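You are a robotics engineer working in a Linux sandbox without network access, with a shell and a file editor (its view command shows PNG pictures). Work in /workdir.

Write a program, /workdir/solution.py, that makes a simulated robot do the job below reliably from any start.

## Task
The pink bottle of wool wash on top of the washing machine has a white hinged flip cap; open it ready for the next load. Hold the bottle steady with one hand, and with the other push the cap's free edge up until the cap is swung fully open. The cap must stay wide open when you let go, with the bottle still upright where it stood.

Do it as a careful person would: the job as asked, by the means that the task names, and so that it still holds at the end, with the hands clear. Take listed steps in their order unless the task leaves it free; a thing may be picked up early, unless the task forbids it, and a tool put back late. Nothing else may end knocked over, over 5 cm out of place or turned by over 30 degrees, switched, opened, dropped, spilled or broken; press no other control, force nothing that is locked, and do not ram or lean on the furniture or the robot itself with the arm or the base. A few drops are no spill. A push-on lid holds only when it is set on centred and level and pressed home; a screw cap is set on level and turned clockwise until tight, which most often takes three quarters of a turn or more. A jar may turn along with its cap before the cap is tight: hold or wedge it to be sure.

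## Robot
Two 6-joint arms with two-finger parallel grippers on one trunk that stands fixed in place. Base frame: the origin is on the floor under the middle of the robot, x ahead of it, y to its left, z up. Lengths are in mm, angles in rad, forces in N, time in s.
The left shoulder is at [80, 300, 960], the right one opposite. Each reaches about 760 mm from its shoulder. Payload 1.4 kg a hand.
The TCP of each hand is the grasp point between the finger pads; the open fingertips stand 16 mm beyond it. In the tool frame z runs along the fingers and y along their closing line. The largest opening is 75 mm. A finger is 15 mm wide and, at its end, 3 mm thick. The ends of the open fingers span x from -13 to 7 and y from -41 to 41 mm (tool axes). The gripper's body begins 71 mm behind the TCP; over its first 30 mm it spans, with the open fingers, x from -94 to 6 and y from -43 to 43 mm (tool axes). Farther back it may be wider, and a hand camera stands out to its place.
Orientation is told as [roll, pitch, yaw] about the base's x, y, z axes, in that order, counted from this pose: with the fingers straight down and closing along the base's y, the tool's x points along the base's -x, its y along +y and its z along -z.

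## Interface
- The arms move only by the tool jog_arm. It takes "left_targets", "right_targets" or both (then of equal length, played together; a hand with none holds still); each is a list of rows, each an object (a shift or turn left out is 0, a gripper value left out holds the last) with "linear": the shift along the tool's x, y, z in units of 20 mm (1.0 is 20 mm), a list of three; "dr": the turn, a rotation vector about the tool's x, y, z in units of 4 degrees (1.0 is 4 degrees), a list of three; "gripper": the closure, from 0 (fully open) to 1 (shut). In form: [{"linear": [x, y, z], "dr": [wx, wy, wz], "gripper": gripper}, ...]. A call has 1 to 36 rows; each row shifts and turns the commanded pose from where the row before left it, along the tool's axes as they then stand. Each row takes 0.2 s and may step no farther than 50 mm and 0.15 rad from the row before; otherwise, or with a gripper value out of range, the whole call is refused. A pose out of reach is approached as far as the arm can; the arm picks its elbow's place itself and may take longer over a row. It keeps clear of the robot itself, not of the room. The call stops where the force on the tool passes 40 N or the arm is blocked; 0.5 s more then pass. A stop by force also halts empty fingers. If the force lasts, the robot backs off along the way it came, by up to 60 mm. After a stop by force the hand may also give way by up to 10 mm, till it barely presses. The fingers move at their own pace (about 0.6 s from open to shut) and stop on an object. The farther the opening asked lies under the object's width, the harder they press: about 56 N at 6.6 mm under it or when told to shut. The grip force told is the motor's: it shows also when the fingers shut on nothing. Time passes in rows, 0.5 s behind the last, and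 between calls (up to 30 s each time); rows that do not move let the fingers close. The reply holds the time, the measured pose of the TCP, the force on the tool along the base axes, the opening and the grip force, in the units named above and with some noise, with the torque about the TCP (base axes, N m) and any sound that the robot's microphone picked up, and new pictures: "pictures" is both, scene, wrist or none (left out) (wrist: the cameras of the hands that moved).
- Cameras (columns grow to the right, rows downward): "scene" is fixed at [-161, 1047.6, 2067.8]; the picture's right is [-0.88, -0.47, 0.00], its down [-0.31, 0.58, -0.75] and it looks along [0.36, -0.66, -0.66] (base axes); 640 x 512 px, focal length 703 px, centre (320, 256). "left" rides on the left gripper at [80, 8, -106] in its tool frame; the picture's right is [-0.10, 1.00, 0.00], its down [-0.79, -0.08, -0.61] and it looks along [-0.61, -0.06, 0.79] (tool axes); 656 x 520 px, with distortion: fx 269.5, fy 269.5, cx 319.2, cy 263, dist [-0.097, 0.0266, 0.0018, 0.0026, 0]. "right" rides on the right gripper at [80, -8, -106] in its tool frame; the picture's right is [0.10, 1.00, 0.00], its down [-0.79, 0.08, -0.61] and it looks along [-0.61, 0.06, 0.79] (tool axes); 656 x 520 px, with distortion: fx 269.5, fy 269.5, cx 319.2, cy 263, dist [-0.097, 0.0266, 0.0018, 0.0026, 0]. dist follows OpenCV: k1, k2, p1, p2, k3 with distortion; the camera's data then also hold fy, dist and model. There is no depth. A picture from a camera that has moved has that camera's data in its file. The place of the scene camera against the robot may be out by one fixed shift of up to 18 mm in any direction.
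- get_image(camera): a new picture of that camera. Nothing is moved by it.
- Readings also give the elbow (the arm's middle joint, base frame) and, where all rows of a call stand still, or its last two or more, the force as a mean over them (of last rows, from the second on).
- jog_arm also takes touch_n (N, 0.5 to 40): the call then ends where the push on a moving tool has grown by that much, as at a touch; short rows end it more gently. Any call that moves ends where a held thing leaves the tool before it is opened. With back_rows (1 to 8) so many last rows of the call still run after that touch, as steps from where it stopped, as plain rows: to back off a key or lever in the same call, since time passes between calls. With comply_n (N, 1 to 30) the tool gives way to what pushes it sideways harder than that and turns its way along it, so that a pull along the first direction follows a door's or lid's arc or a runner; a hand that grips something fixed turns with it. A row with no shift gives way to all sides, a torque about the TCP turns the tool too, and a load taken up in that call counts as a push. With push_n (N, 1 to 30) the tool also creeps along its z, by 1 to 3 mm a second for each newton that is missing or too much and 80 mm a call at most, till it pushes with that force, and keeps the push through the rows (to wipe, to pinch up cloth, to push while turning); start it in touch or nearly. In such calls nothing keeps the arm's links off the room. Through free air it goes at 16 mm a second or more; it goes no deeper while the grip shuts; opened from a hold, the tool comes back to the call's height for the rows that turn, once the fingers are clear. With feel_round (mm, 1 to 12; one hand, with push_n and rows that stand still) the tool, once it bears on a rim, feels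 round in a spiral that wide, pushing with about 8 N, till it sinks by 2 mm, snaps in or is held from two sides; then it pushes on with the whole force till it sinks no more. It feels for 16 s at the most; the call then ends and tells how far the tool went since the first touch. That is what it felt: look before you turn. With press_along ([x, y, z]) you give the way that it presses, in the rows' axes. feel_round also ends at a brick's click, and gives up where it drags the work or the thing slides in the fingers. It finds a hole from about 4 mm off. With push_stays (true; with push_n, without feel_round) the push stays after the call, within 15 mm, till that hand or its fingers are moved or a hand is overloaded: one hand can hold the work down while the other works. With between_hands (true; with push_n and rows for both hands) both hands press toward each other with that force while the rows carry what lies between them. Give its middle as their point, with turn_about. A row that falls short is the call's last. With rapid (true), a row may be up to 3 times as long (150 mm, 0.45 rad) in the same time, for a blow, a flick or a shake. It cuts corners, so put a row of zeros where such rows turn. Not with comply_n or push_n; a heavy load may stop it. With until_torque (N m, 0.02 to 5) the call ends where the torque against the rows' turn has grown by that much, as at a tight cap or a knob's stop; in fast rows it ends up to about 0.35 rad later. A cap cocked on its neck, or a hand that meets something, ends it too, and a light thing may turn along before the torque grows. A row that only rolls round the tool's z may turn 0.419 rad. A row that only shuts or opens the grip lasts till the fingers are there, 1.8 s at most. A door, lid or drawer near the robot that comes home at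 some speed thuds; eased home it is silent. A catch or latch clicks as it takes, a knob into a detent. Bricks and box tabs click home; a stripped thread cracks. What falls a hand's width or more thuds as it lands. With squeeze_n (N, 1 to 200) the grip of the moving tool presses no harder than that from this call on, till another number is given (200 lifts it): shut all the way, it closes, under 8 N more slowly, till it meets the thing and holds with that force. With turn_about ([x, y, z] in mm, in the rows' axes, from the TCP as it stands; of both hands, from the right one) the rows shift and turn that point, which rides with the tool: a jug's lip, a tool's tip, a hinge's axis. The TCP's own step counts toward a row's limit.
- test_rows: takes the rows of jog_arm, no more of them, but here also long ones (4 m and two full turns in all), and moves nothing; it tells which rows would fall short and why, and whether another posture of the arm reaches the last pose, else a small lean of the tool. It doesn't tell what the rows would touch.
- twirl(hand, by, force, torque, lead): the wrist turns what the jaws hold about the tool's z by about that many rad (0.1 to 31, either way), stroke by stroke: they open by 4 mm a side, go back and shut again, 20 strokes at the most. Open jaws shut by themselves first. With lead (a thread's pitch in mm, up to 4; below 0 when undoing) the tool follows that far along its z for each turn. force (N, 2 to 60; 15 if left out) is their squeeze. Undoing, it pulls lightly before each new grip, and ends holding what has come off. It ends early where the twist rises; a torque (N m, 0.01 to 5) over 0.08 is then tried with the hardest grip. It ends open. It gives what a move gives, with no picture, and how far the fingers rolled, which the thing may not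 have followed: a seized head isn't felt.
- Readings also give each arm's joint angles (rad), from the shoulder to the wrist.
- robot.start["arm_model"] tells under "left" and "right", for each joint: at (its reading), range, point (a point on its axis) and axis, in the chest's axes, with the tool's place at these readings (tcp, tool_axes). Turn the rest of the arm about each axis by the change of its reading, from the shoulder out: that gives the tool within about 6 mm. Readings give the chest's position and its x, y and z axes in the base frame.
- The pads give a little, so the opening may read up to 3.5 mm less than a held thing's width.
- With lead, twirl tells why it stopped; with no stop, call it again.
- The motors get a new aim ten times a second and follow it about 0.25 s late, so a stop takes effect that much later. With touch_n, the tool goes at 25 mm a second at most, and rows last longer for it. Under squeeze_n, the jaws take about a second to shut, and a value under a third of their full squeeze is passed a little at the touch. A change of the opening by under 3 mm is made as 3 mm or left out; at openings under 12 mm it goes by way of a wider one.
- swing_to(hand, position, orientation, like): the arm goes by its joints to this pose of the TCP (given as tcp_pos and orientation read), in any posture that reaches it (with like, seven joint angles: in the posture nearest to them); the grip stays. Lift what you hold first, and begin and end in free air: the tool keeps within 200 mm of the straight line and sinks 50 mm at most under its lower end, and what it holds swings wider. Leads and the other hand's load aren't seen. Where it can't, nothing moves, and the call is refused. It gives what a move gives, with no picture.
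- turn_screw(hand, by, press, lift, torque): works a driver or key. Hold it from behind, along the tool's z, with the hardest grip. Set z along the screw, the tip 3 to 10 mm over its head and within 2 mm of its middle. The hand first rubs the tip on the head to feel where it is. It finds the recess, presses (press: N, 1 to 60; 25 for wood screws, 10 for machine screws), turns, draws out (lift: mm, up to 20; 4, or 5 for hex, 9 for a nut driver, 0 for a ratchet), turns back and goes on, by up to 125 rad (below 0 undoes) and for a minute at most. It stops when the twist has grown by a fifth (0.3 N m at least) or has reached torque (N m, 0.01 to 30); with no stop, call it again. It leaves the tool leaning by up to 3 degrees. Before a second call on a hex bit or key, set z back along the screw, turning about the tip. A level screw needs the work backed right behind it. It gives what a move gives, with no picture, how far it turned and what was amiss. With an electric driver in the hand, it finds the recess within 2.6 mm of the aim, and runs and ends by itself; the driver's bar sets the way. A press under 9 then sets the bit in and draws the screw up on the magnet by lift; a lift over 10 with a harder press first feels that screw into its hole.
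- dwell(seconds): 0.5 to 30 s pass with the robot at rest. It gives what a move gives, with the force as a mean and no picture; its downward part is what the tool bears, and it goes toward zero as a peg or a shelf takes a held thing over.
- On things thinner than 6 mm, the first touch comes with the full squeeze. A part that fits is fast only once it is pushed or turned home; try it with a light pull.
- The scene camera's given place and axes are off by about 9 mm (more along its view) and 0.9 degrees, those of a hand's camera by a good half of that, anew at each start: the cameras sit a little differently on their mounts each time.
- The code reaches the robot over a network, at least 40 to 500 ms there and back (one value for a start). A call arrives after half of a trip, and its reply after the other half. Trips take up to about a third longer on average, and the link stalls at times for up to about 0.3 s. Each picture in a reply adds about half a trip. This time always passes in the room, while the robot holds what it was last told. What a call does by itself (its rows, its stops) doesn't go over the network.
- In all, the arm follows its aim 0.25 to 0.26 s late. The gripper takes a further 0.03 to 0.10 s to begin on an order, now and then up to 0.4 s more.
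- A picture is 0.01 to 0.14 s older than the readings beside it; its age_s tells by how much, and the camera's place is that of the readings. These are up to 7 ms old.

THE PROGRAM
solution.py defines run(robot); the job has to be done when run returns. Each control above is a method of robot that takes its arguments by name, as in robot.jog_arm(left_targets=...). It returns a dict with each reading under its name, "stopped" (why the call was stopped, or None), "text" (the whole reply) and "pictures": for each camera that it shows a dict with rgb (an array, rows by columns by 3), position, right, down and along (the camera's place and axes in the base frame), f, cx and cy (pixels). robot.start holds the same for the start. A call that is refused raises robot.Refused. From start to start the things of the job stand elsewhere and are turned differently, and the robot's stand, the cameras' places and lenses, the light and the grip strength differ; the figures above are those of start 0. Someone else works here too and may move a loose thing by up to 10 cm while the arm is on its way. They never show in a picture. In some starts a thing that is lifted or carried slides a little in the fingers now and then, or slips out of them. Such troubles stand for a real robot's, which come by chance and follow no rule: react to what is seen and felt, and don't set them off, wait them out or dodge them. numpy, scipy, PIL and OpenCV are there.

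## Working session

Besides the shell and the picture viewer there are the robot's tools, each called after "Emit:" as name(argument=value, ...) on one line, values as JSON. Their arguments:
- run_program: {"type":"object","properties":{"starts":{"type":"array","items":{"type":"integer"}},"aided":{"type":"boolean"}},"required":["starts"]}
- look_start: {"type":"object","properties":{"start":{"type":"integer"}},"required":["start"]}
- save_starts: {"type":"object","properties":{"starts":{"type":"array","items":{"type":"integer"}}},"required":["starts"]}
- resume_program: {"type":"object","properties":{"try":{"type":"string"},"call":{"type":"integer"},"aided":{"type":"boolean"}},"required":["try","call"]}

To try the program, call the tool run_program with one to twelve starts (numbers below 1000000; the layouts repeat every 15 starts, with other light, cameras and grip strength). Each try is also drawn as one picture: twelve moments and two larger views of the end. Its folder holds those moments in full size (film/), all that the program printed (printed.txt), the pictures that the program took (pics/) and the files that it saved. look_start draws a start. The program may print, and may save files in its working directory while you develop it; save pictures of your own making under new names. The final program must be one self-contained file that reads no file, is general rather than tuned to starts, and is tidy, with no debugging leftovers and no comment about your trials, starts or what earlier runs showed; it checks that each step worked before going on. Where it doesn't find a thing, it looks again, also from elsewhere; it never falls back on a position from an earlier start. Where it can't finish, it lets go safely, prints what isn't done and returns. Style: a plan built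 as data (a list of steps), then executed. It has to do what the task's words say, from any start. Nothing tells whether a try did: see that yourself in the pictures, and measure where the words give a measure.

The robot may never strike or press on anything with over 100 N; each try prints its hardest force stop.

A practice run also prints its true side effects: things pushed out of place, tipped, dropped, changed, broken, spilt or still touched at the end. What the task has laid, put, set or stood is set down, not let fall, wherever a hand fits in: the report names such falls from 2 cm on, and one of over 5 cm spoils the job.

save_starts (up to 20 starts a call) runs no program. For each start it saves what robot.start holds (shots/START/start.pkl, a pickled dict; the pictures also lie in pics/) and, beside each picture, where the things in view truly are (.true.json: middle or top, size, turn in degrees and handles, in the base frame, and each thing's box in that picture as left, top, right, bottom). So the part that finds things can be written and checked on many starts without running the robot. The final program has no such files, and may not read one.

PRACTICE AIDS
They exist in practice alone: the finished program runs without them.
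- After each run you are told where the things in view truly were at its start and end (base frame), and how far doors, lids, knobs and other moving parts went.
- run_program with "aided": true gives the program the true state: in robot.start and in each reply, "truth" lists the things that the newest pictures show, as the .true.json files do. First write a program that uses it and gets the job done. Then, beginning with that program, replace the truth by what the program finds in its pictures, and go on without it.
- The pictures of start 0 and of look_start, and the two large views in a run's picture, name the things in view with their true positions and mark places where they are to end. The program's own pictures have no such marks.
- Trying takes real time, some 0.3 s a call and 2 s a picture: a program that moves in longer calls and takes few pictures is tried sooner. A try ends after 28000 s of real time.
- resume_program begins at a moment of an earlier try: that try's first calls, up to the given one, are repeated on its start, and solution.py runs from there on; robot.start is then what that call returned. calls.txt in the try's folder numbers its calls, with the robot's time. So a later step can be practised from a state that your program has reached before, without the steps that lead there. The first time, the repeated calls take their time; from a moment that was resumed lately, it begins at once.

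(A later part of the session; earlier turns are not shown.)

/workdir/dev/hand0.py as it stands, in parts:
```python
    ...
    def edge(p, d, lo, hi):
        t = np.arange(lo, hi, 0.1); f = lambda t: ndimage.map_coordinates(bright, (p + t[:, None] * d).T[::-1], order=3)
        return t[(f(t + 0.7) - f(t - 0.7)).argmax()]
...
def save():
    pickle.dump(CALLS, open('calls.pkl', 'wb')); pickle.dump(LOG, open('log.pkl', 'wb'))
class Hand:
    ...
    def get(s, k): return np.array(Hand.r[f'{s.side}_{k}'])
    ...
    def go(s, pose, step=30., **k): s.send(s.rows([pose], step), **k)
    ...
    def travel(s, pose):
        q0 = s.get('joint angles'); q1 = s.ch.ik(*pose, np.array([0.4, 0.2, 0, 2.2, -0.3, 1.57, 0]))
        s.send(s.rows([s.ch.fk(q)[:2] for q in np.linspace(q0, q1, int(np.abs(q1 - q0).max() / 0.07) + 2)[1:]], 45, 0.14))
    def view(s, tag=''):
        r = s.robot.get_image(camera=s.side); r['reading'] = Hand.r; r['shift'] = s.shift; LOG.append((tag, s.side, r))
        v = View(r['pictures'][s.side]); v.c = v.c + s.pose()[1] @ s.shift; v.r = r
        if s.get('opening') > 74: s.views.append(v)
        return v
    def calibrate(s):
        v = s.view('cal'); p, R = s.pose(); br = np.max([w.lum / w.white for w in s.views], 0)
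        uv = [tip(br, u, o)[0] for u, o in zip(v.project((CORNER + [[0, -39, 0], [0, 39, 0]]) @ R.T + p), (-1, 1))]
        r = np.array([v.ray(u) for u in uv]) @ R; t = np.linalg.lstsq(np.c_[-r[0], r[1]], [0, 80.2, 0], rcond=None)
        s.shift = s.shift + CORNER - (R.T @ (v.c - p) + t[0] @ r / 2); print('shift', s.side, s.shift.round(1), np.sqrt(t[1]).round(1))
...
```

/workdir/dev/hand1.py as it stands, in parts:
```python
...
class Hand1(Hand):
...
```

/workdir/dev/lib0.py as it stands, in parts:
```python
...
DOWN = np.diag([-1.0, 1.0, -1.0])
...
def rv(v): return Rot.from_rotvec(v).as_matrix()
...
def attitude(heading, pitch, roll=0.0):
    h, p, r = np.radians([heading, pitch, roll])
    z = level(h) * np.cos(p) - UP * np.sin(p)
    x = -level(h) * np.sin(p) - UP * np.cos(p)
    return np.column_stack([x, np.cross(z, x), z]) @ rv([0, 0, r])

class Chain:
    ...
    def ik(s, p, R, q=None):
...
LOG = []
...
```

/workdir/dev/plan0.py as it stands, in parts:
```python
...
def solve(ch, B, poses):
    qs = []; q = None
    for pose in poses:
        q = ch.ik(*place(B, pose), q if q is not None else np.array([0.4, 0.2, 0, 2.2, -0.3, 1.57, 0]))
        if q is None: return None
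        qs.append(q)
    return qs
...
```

View /workdir/dev/v.png

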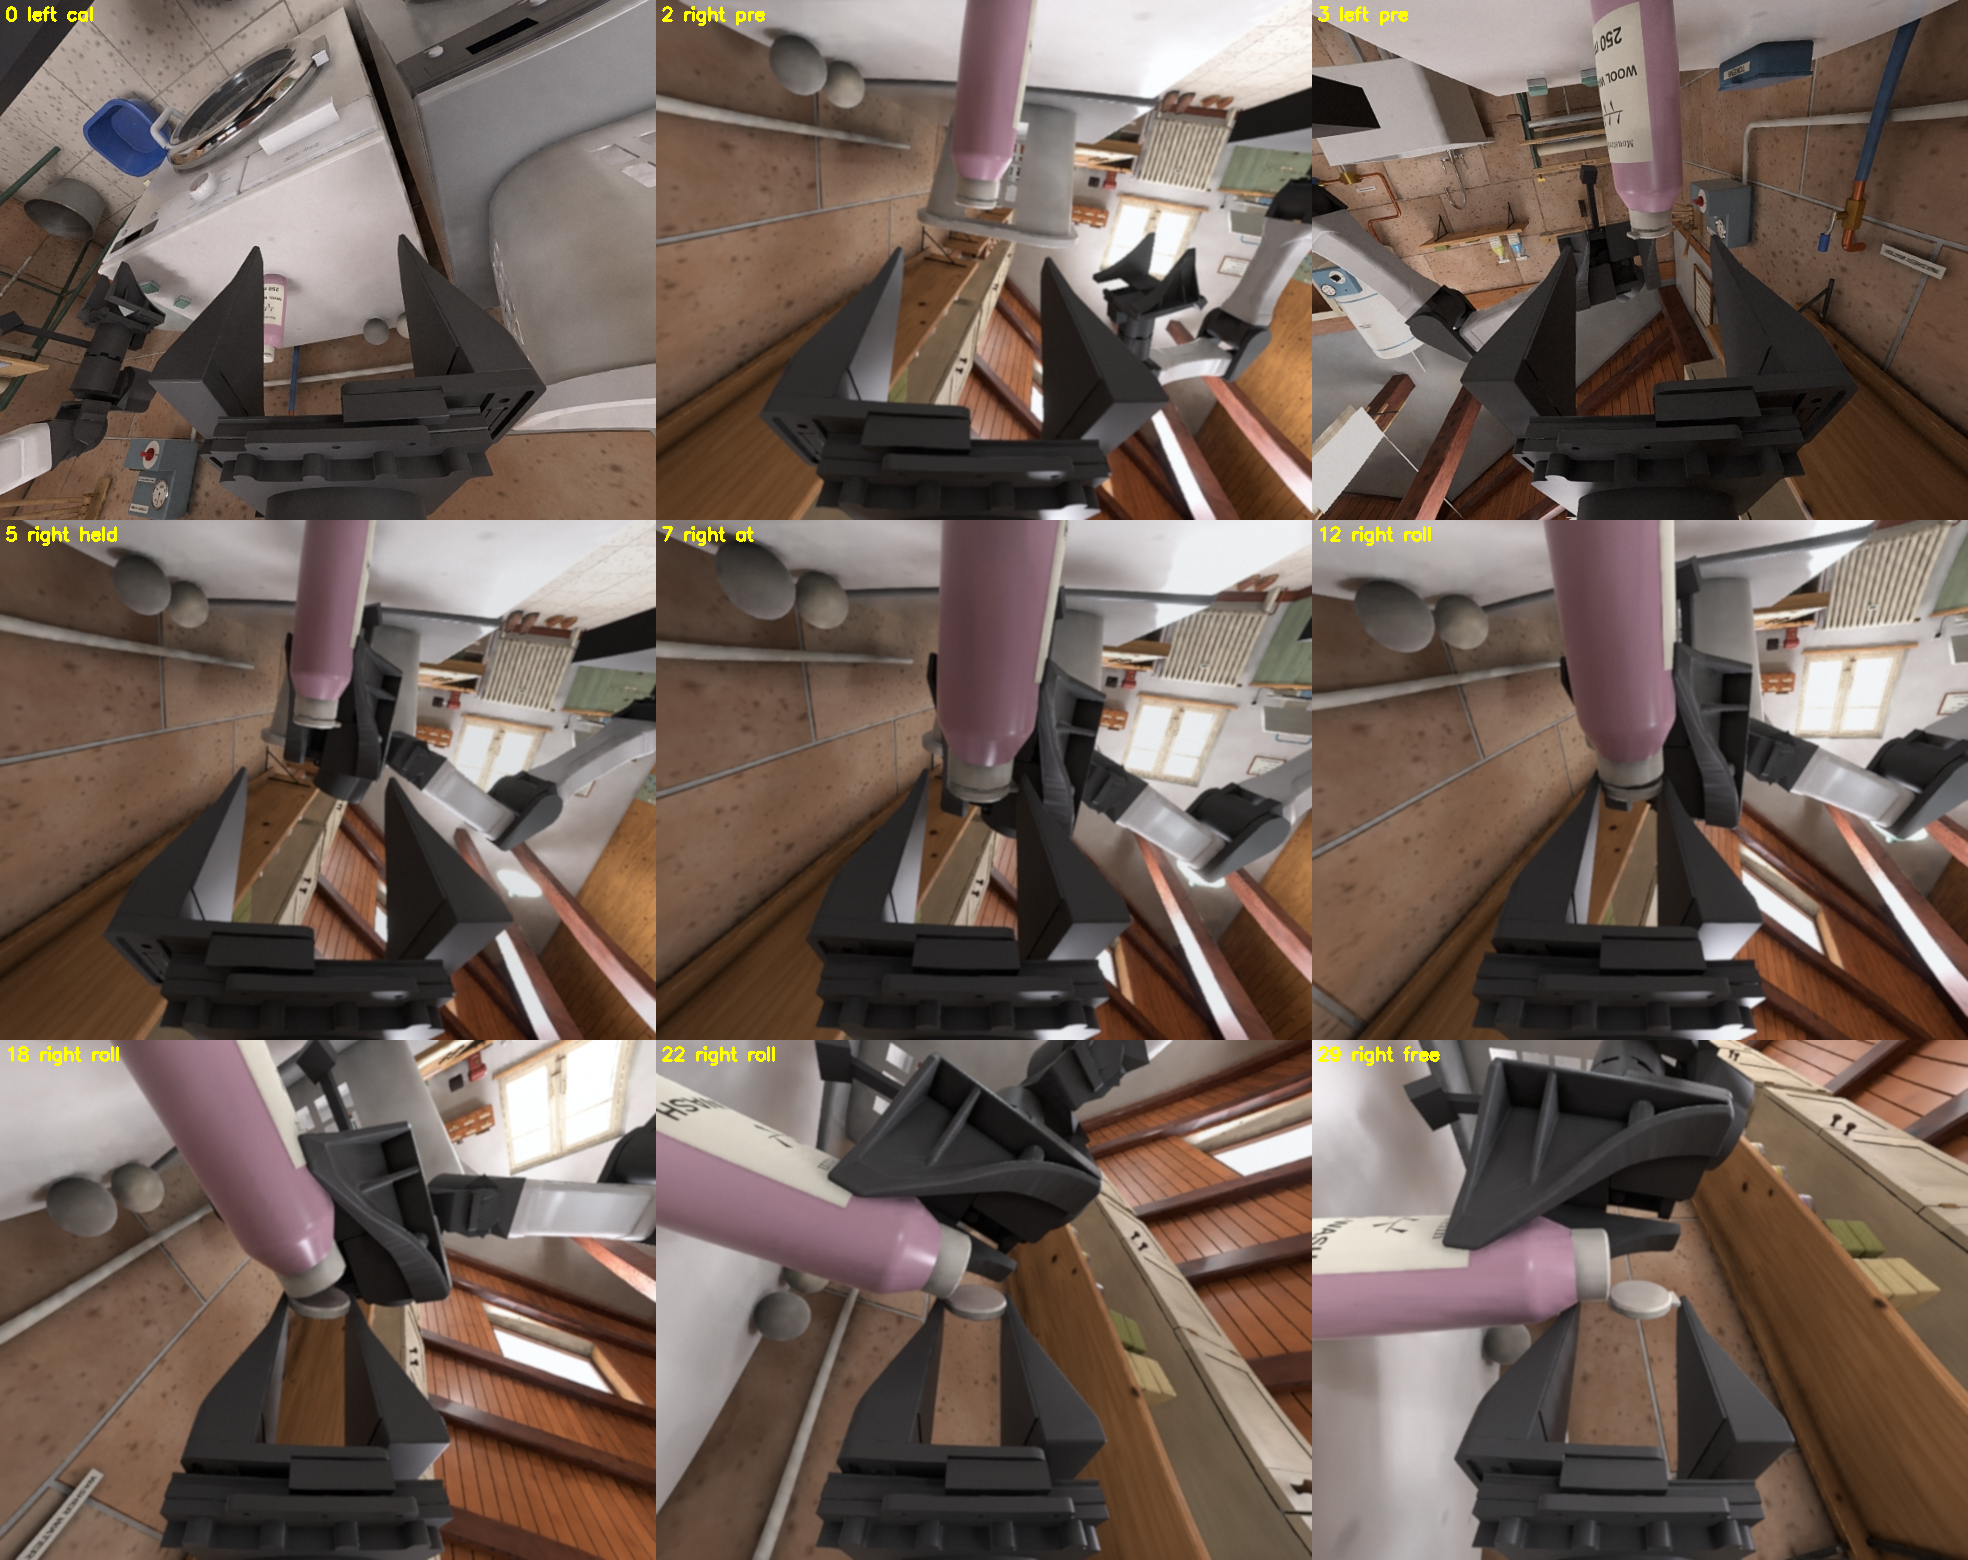

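```bash
cd /workdir; cat > dev/t_band.py <<'E'
import sys
exec(open('dev/lib0.py').read())
np.set_printoptions(suppress=True,linewidth=200,formatter={'float':lambda x:f'{x:6.2f}'})
run=sys.argv[1]; side=sys.argv[2]; st=pickle.load(open(f"shots/{int(run.split('start')[1])%15}/start.pkl",'rb'))
C=pickle.load(open(run+'/calls.pkl','rb'))
ch=Chain(st['arm_model'][side],np.array(st['chest position']))
p,R=np.array(st[side+'_tcp_pos']),Rot.from_euler('xyz',st[side+'_orientation']).as_matrix()@DOWN
q0=np.array(st[side+'_joint angles']); n=0
for s,tag,rows,k,r in C:
    if s!=side: continue
    for row in rows:
        p=p+R@np.array(row.get('linear',[0,0,0]))*20; R=R@rv(np.radians(np.array(row.get('dr',[0,0,0]))*4))
    q=np.array(r[side+'_joint angles']); qc=ch.ik(p,R,q)
    print(f'{len(rows):2d}','dq',np.delete(np.degrees(q-q0),2),'e',np.delete(np.degrees(qc-q),2), p-r[side+'_tcp_pos']); q0=q; n+=1
    if n>int(sys.argv[3]): break
E
python dev/t_band.py runs/017_start9 right 14; echo; python dev/t_band.py runs/017_start9 left 6; echo;  python dev/t_band.py runs/016_start7 right 16; echo;  python dev/t_band.py runs/016_start7 left 12
```

```text
 6 dq [ 10.31 -24.41   5.61  20.11   0.00  10.20] e [  0.16  -0.82  -0.32   0.15   0.27   0.34] [  0.10  -0.10   4.30]
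 5 dq [ 15.18   1.89 -17.59   0.00   1.49  -4.35] e [  0.36   0.38  -0.66   0.06   0.27  -0.12] [  1.40   1.40   1.09]
18 dq [-26.18  25.73  -4.81 -50.53 -69.50 -49.27] e [ -0.23   0.65  -0.27  -0.03  -0.64  -0.44] [  1.63  -1.52  -2.68]
 1 dq [  0.11   0.52  -0.69   1.20   0.00  -1.09] e [ -0.34   0.16   0.36  -1.14  -0.64   0.59] [  1.33  -1.72  -1.08]
 6 dq [  8.08   4.30  -4.58  -8.31   8.88  12.32] e [  0.25   0.83  -0.56  -0.21   0.11   0.31] [  2.22   2.01  -3.53]
 1 dq [  0.52   0.29  -0.11  -0.46   0.40   0.46] e [  0.15   0.85  -0.29  -0.65   0.04   0.36] [  2.92   1.55  -4.28]
 2 dq [  0.00   0.40   8.48 -20.91  -3.90  10.43] e [  0.09   0.21   0.86  -0.79  -0.16   0.35] [ -1.70   1.17  -6.17]
 1 dq [  0.00  -0.11   2.52  -0.97   0.00   0.00] e [  0.12  -0.63   0.34  -0.89  -0.14   0.38] [ -1.31   1.58   5.63]
 1 dq [  0.00   0.00  -1.09   1.49   0.00   0.06] e [  0.17  -1.15  -0.46  -0.02  -0.10   0.37] [ -0.52   1.89  13.54]
 1 dq [  0.00  -0.40  -1.49   1.49   0.00   0.00] e [  0.19  -0.88  -0.59   0.21  -0.08   0.40] [ -0.83   2.11  11.24]
 1 dq [  0.00   0.00  -0.11   0.00   0.00   0.00] e [  0.22  -0.84  -0.00  -0.32  -0.05   0.42] [ -1.25   2.12   8.65]
 1 dq [  0.00   0.00   0.00   0.00   0.00   0.00] e [  0.23  -0.82   0.56  -0.90  -0.05   0.43] [ -1.76   2.23   6.36]
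 1 dq [  0.00   0.00   0.52  -0.69   0.00   0.11] e [  0.25  -0.84   0.61  -0.78  -0.03   0.33] [ -2.27   1.85   5.86]
 3 dq [  0.11   0.00   0.17  -0.11  -0.23   0.11] e [  0.14  -0.84   0.44  -0.67   0.20   0.23] [ -0.97   0.75   5.76]
 1 dq [ -0.34   0.11  -0.11  -0.11  -0.17   0.40] e [  0.13   0.05  -0.84  -0.32  -0.84   2.74] [ -1.12   2.76   6.82]

 5 dq [ 10.37  -6.13 -19.19  25.90   0.17  10.20] e [  0.12  -0.31  -0.55   0.26   0.22   0.40] [  0.80  -0.70   3.60]
 5 dq [ 15.18   2.52 -18.33   0.23   1.32  -4.30] e [  0.32   0.24  -0.14  -0.05   0.38  -0.11] [  0.70  -1.10  -0.41]
20 dq [ -8.77  36.90  -6.76 -78.55 -62.68 -28.59] e [ -0.17   0.62  -0.30  -0.62  -0.45  -0.61] [  2.72   0.58  -1.74]
 2 dq [  1.78   4.30  -0.11  -6.19   3.21   3.78] e [  0.12   1.01  -0.47  -0.70   0.28   0.50] [  2.69  -1.79  -5.49]
 1 dq [  0.23   0.63   0.00  -0.69   0.17   0.17] e [  0.14   0.82  -0.33  -0.76   0.34   0.52] [  2.17  -1.97  -4.84]
 5 dq [  4.98   7.39 -10.49  -0.11   4.41   3.32] e [  0.07   0.97  -1.07   0.63   0.23   0.23] [  1.26  -1.75  -5.46]
 3 dq [  0.00   0.17  -0.34   0.11   0.00   0.17] e [  0.07   0.80  -0.74   0.52   0.23   0.06] [  0.86  -1.05  -5.36]

 6 dq [ 10.77 -24.81   5.84  19.82   0.00  10.66] e [ -0.23  -0.43  -0.61   0.32   0.28  -0.11] [  1.30  -2.00   3.90]
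 5 dq [ 14.78   1.83 -17.42   0.11   1.49  -4.81] e [  0.36   0.83  -1.12   0.11   0.27  -0.12] [  3.60   2.20   0.69]
10 dq [  6.42  26.70 -37.99  -0.52  13.87  22.40] e [  0.16   0.66  -0.62   0.41   0.27   0.31] [  0.69   0.79  -2.60]
 1 dq [  0.11   0.06  -0.11   0.00   0.92   0.34] e [  0.05   0.60  -0.51   0.42  -0.65  -0.03] [ -0.61   2.19  -2.80]
 5 dq [ -2.81   2.69   5.10  -8.31  -3.72   0.40] e [ -0.20   0.69   0.58   0.01  -0.73   0.14] [ -0.76   0.53  -9.24]
 1 dq [ -0.29  -0.57   2.52  -2.69   0.23  -0.11] e [ -0.10   0.16   1.36   0.47  -1.04   0.10] [ -5.22  -0.44  -9.49]
 1 dq [  0.00  -1.49   2.75  -2.18   0.11   0.29] e [  0.07   0.26   0.91   1.77  -1.08  -0.05] [ -9.67  -1.30  -9.74]
 1 dq [  0.00  -1.09   2.12  -1.60   0.06   0.63] e [  0.26   0.01   0.94   2.61  -1.05  -0.51] [-13.83  -2.37  -9.79]
 1 dq [  0.00  -1.20   1.89  -1.09   0.11   0.29] e [  0.41  -0.02   0.94   3.06  -1.10  -0.66] [-16.08  -1.93  -9.44]
 1 dq [  0.06  -0.34   0.52  -0.11   0.23   0.17] e [  0.55  -0.15   1.05   3.05  -1.24  -0.64] [-17.24  -1.00  -9.59]
 3 dq [ -0.06  -0.40   2.12  -2.01   0.97   0.92] e [  0.63   1.34   1.75   1.56  -0.91  -0.04] [-12.63   2.00 -23.53]
 1 dq [ -0.11  -0.57   2.01  -2.69   0.23   0.00] e [  0.79   2.72   1.73   1.46  -1.12   0.00] [-12.13   4.70 -33.86]
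 1 dq [  0.00  -0.52   1.26  -1.72   0.00   0.29] e [  1.07   3.34   2.68   0.93  -1.00  -0.03] [-13.42   5.80 -43.70]
 1 dq [  0.11  -1.20   2.41  -2.58   0.00   0.23] e [  1.17   4.14   3.13   1.10  -0.91  -0.06] [-16.12   5.59 -53.23]
 1 dq [  0.00  -1.66   3.50  -3.90  -0.11   0.11] e [  1.32   5.05   2.95   2.47  -0.73  -0.03] [-21.21   3.49 -62.47]
 1 dq [ -0.11  -1.20   4.13  -5.04   1.32   0.69] e [  1.54   4.88   2.97   4.75  -2.01  -0.63] [-32.11   2.99 -64.80]
 1 dq [  0.00  -1.83   3.61  -3.50   0.29   1.38] e [  2.23   4.46   3.19   6.83  -2.00  -1.35] [-42.90   2.29 -66.64]

 5 dq [ 10.60  -6.30 -18.56  25.32   0.29  10.37] e [ -0.38  -0.15  -1.28   0.89   0.11  -0.16] [  1.70   1.70   5.60]
 5 dq [ 14.78   2.58 -18.91   0.69   1.20  -4.47] e [  0.22   0.38  -0.33   0.13   0.38  -0.51] [  1.20  -0.10  -0.71]
28 dq [  4.58   7.33  41.08 -110.12 -29.79 -12.61] e [  0.11   0.54   0.14  -0.11  -0.40  -0.21] [ -1.33  -1.64  -5.10]
 2 dq [  1.60   8.71  -2.98  -3.09   1.09  -1.60] e [  0.28   0.32  -0.20  -0.83   0.47  -0.28] [  1.48  -2.67   0.49]
 1 dq [  0.00  -0.11  -1.03   0.29   0.00   0.00] e [  0.19   0.27  -0.46   0.36   0.38  -0.31] [  1.39  -1.81  -0.22]
 5 dq [  3.32   8.71 -11.57   2.52   3.61   0.17] e [  0.43   0.93  -1.03   0.97   0.62   0.06] [  0.40  -3.95  -5.61]
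 1 dq [  0.40   0.80  -0.11  -0.29   0.40   0.11] e [  0.33   0.84  -0.61   0.20   0.51   0.04] [  1.11  -2.99  -4.91]
 3 dq [  0.11   0.06  -0.06   0.06   0.00  -0.11] e [  0.21   0.78  -0.56   0.15   0.51   0.15] [  1.01  -2.59  -4.71]
 4 dq [  0.06   0.23   0.00  -0.40   0.17   0.23] e [  0.15   1.74   0.34   2.36   0.61  -0.05] [ -5.17   3.26 -27.97]
 4 dq [  0.00   0.29   0.00  -0.57   0.11   0.29] e [  0.12   2.57   1.32   4.81   0.69  -0.41] [-12.53  10.17 -51.11]
```

```bash
mkdir -p /workdir/src && cd /workdir && cat > src/a_base.py <<'E'
"""Open the flip cap of the pink wool wash bottle.

One hand holds the bottle down on the washing machine. The other sets one pad on the cap's free
edge, backs the hinge with the other pad, and pushes the edge up out of its catch; the first pad
alone then pushes it on over to the stop. The arms are soft and their readings are off by more
than the cap is thick, so each hand steers by where its own camera sees the bottle.

Lengths are in mm and poses are 4x4 matrices. The bottle's frame has its origin in the middle of
the foot, z up, and x toward the label and the cap's free edge.
"""
from collections import namedtuple

import cv2
import numpy as np
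from numpy.linalg import inv, norm
from scipy.ndimage import map_coordinates
from scipy.optimize import least_squares
from scipy.spatial.distance import cdist
from scipy.spatial.transform import Rotation

UP = np.array([0.0, 0.0, 1.0])
FINGERS_DOWN = np.diag([-1.0, 1.0, -1.0])
SIDES = {"left": 1, "right": -1}

# The machine and the bottle.
MACHINE_TOP = 850.0
HALF_WIDTHS = np.array([23.0, 31.0])
PROFILE_Z = [-0.6, 30.0, 60.0, 90.0, 124.3, 139.0]
PROFILE_SCALE = [0.875, 0.96, 0.992, 0.97, 0.96, 0.672]
LABEL_Z, LABEL_SPAN = (23.7, 104.2), 1.04
CAP_RADIUS, COLLAR_Z, LID_Z = 16.0, (139.0, 154.0), (155.0, 159.6)
HINGE = np.array([-CAP_RADIUS, 0.0, LID_Z[0]])
LIFTED, WIDE_OPEN = 42.0, 130.0  # degrees

# The hands and arms. The third joint reading is a dummy.
TIP_CORNER = np.array([6.0, 0.0, 16.0])
TIP_SPACING, FULL_OPENING, CAP_OPENING = 80.2, 75.0, 46.0
WRIST = np.array([-44.0, 0.0, -166.0])
POSTURE = np.array([0.4, 0.2, 0.0, 2.2, -0.3, 1.57, 0.0])
JOINT_SLACK = np.radians([0.2, 0.8, 0.0, 0.6, 0.5, 0.4, 0.35])
JOINT_GIVE = 1 / np.array([80, 80, np.inf, 80, 20, 10, 10]) / 1000  # rad per N mm


class Trouble(Exception):
    """A step did not work."""


# ---------------------------------------------------------------- geometry

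def frame(axes=np.eye(3), origin=(0, 0, 0)):
    pose = np.eye(4)
    pose[:3, :3], pose[:3, 3] = axes, origin
    return pose


def shift(x=0.0, y=0.0, z=0.0):
    return frame(origin=(x, y, z))


def turn(rotvec, about=(0, 0, 0)):
    axes = cv2.Rodrigues(np.array(rotvec, float))[0]
    return frame(axes, about - axes @ about)


def rotvec(pose):
    return Rotation.from_matrix(pose[:3, :3]).as_rotvec()


def apply(pose, points):
    return np.asarray(points) @ pose[:3, :3].T + pose[:3, 3]


def pointing(heading, pitch):
    """Fingers along a heading and dipped by pitch (degrees), with the camera hanging below."""
    along_x = frame([[0, 0, 1], [0, 1, 0], [-1, 0, 0]])
    return turn(UP * np.radians(heading)) @ turn([0, np.radians(pitch), 0]) @ along_x


def swing(angle):
    """The lid's motion about its hinge, for an angle in degrees."""
    return turn([0, -np.radians(angle), 0], HINGE)


def ring(half_widths, z, around=np.linspace(0, 2 * np.pi, 72, endpoint=False)):
    flat = np.c_[np.cos(around), np.sin(around)] * half_widths
    return np.c_[flat, np.broadcast_to(z, len(flat))]


BODY = np.vstack([ring(HALF_WIDTHS * k, z) for z, k in zip(PROFILE_Z, PROFILE_SCALE)])
COLLAR = np.vstack([ring(CAP_RADIUS, z) for z in COLLAR_Z])
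LID = np.vstack([ring(CAP_RADIUS, z) for z in LID_Z])
TAB = np.array([[x, y, z] for x in (13, 20.5) for y in (-6, 6) for z in (157.3, 159.5)])


class Chain:
    """One arm's kinematics."""

    def __init__(self, model, chest):
        self.zero = np.array(model["at"])
        self.low, self.high = np.array(model["range"]).T
        self.points, self.axes = np.add(model["point"], chest), np.array(model["axis"])
        tool_axes = Rotation.from_matrix(np.transpose(model["tool_axes"])).as_matrix()
        self.tool = frame(tool_axes, np.add(model["tcp"], chest))

    def forward(self, joints):
        """The tool's pose, a point on each joint's axis, and the Jacobian."""
        pose, points, axes = np.eye(4), [], []
        for point, axis, angle in zip(self.points, self.axes, joints - self.zero):
            points.append(apply(pose, point))
            axes.append(pose[:3, :3] @ axis)
            pose = pose @ turn(axis * angle, point)
        pose = pose @ self.tool
        jacobian = np.c_[np.cross(axes, pose[:3, 3] - points), axes].T * (JOINT_GIVE > 0)
        return pose, points, jacobian

    def reach(self, goal, joints=POSTURE):
        """Joint angles for a pose of the tool, or None."""
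        weights = np.array([1 / 300] * 3 + [1] * 3)
        for _ in range(25):
            pose, _, jacobian = self.forward(joints)
            error = np.r_[goal[:3, 3] - pose[:3, 3], rotvec(goal @ inv(pose))] * weights
            if norm(error) < 2e-4:
                return joints
            jacobian = jacobian * weights[:, None]
            step = np.linalg.solve(jacobian.T @ jacobian + 1e-3 * np.eye(7), jacobian.T @ error)
            joints = np.clip(joints + step / max(1, 2 * abs(step).max()), self.low, self.high)
        return None

E
cat > dev/harness.py <<'E'


import pickle, time, traceback
class Recorder:
    def __init__(s, robot): s.robot = robot; s.start = robot.start; s.Refused = robot.Refused; s.calls = []; s.log = []; s.last = robot.start
    def __getattr__(s, name):
        def f(**k):
            r = getattr(s.robot, name)(**k)
            if name == 'get_image': r['reading'] = {a: b for a, b in s.last.items() if a != 'pictures'}; s.log.append((f'c{len(s.calls) + len(s.log) + 1}', k['camera'], r))
            else:
                s.calls.append((name, k, r))
                if name != 'test_rows': s.last = r
                if r.get('stopped'): print('STOPPED', r['stopped'])
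            return r
        return f
def state(r):
    t = {o['name']: o for o in r.get('truth', [])}; b = t.get('wool wash bottle'); c = t.get('wool wash flip cap')
    return (b and (b['centre'], b['yaw'], b['tilt']), c and c.get('now'))
_run = run
def run(robot):
    np.set_printoptions(suppress=True, precision=1, linewidth=200)
    rec = Recorder(robot)
    try: _run(rec)
    finally:
        pickle.dump(rec.log, open('log.pkl', 'wb')); pickle.dump(rec.calls, open('calls.pkl', 'wb')); pickle.dump(dict(robot.start), open('start.pkl', 'wb'))
E
cat > dev/e13.py <<'E'
def run(robot):
    try:
        L, R = Hand1(robot, 'left'), Hand1(robot, 'right')
        for h, g in ((L, 1), (R, -1)):
            h.go((np.array([290, g * 250, 1000.]), DOWN))
            h.travel((np.array([330, g * 170, 1060.]), attitude(-g * 20, 75)))
            h.view('cal')
        for h, g in ((L, 1), (R, -1)):
            h.travel((np.array([382, g * 115, 1100.]), attitude(-g * 30, 50)))
        for h in (L, R): h.calibrate()
        LOG.append(('scene', 'scene', robot.get_image(camera='scene')))
        pickle.dump(dict(robot.start), open('start.pkl', 'wb'))
    finally: save()
E
cat dev/lib0.py dev/plan0.py dev/plan1.py dev/vis0.py dev/hand0.py dev/hand1.py dev/e13.py > solution.py
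```

```text
(no output)
```

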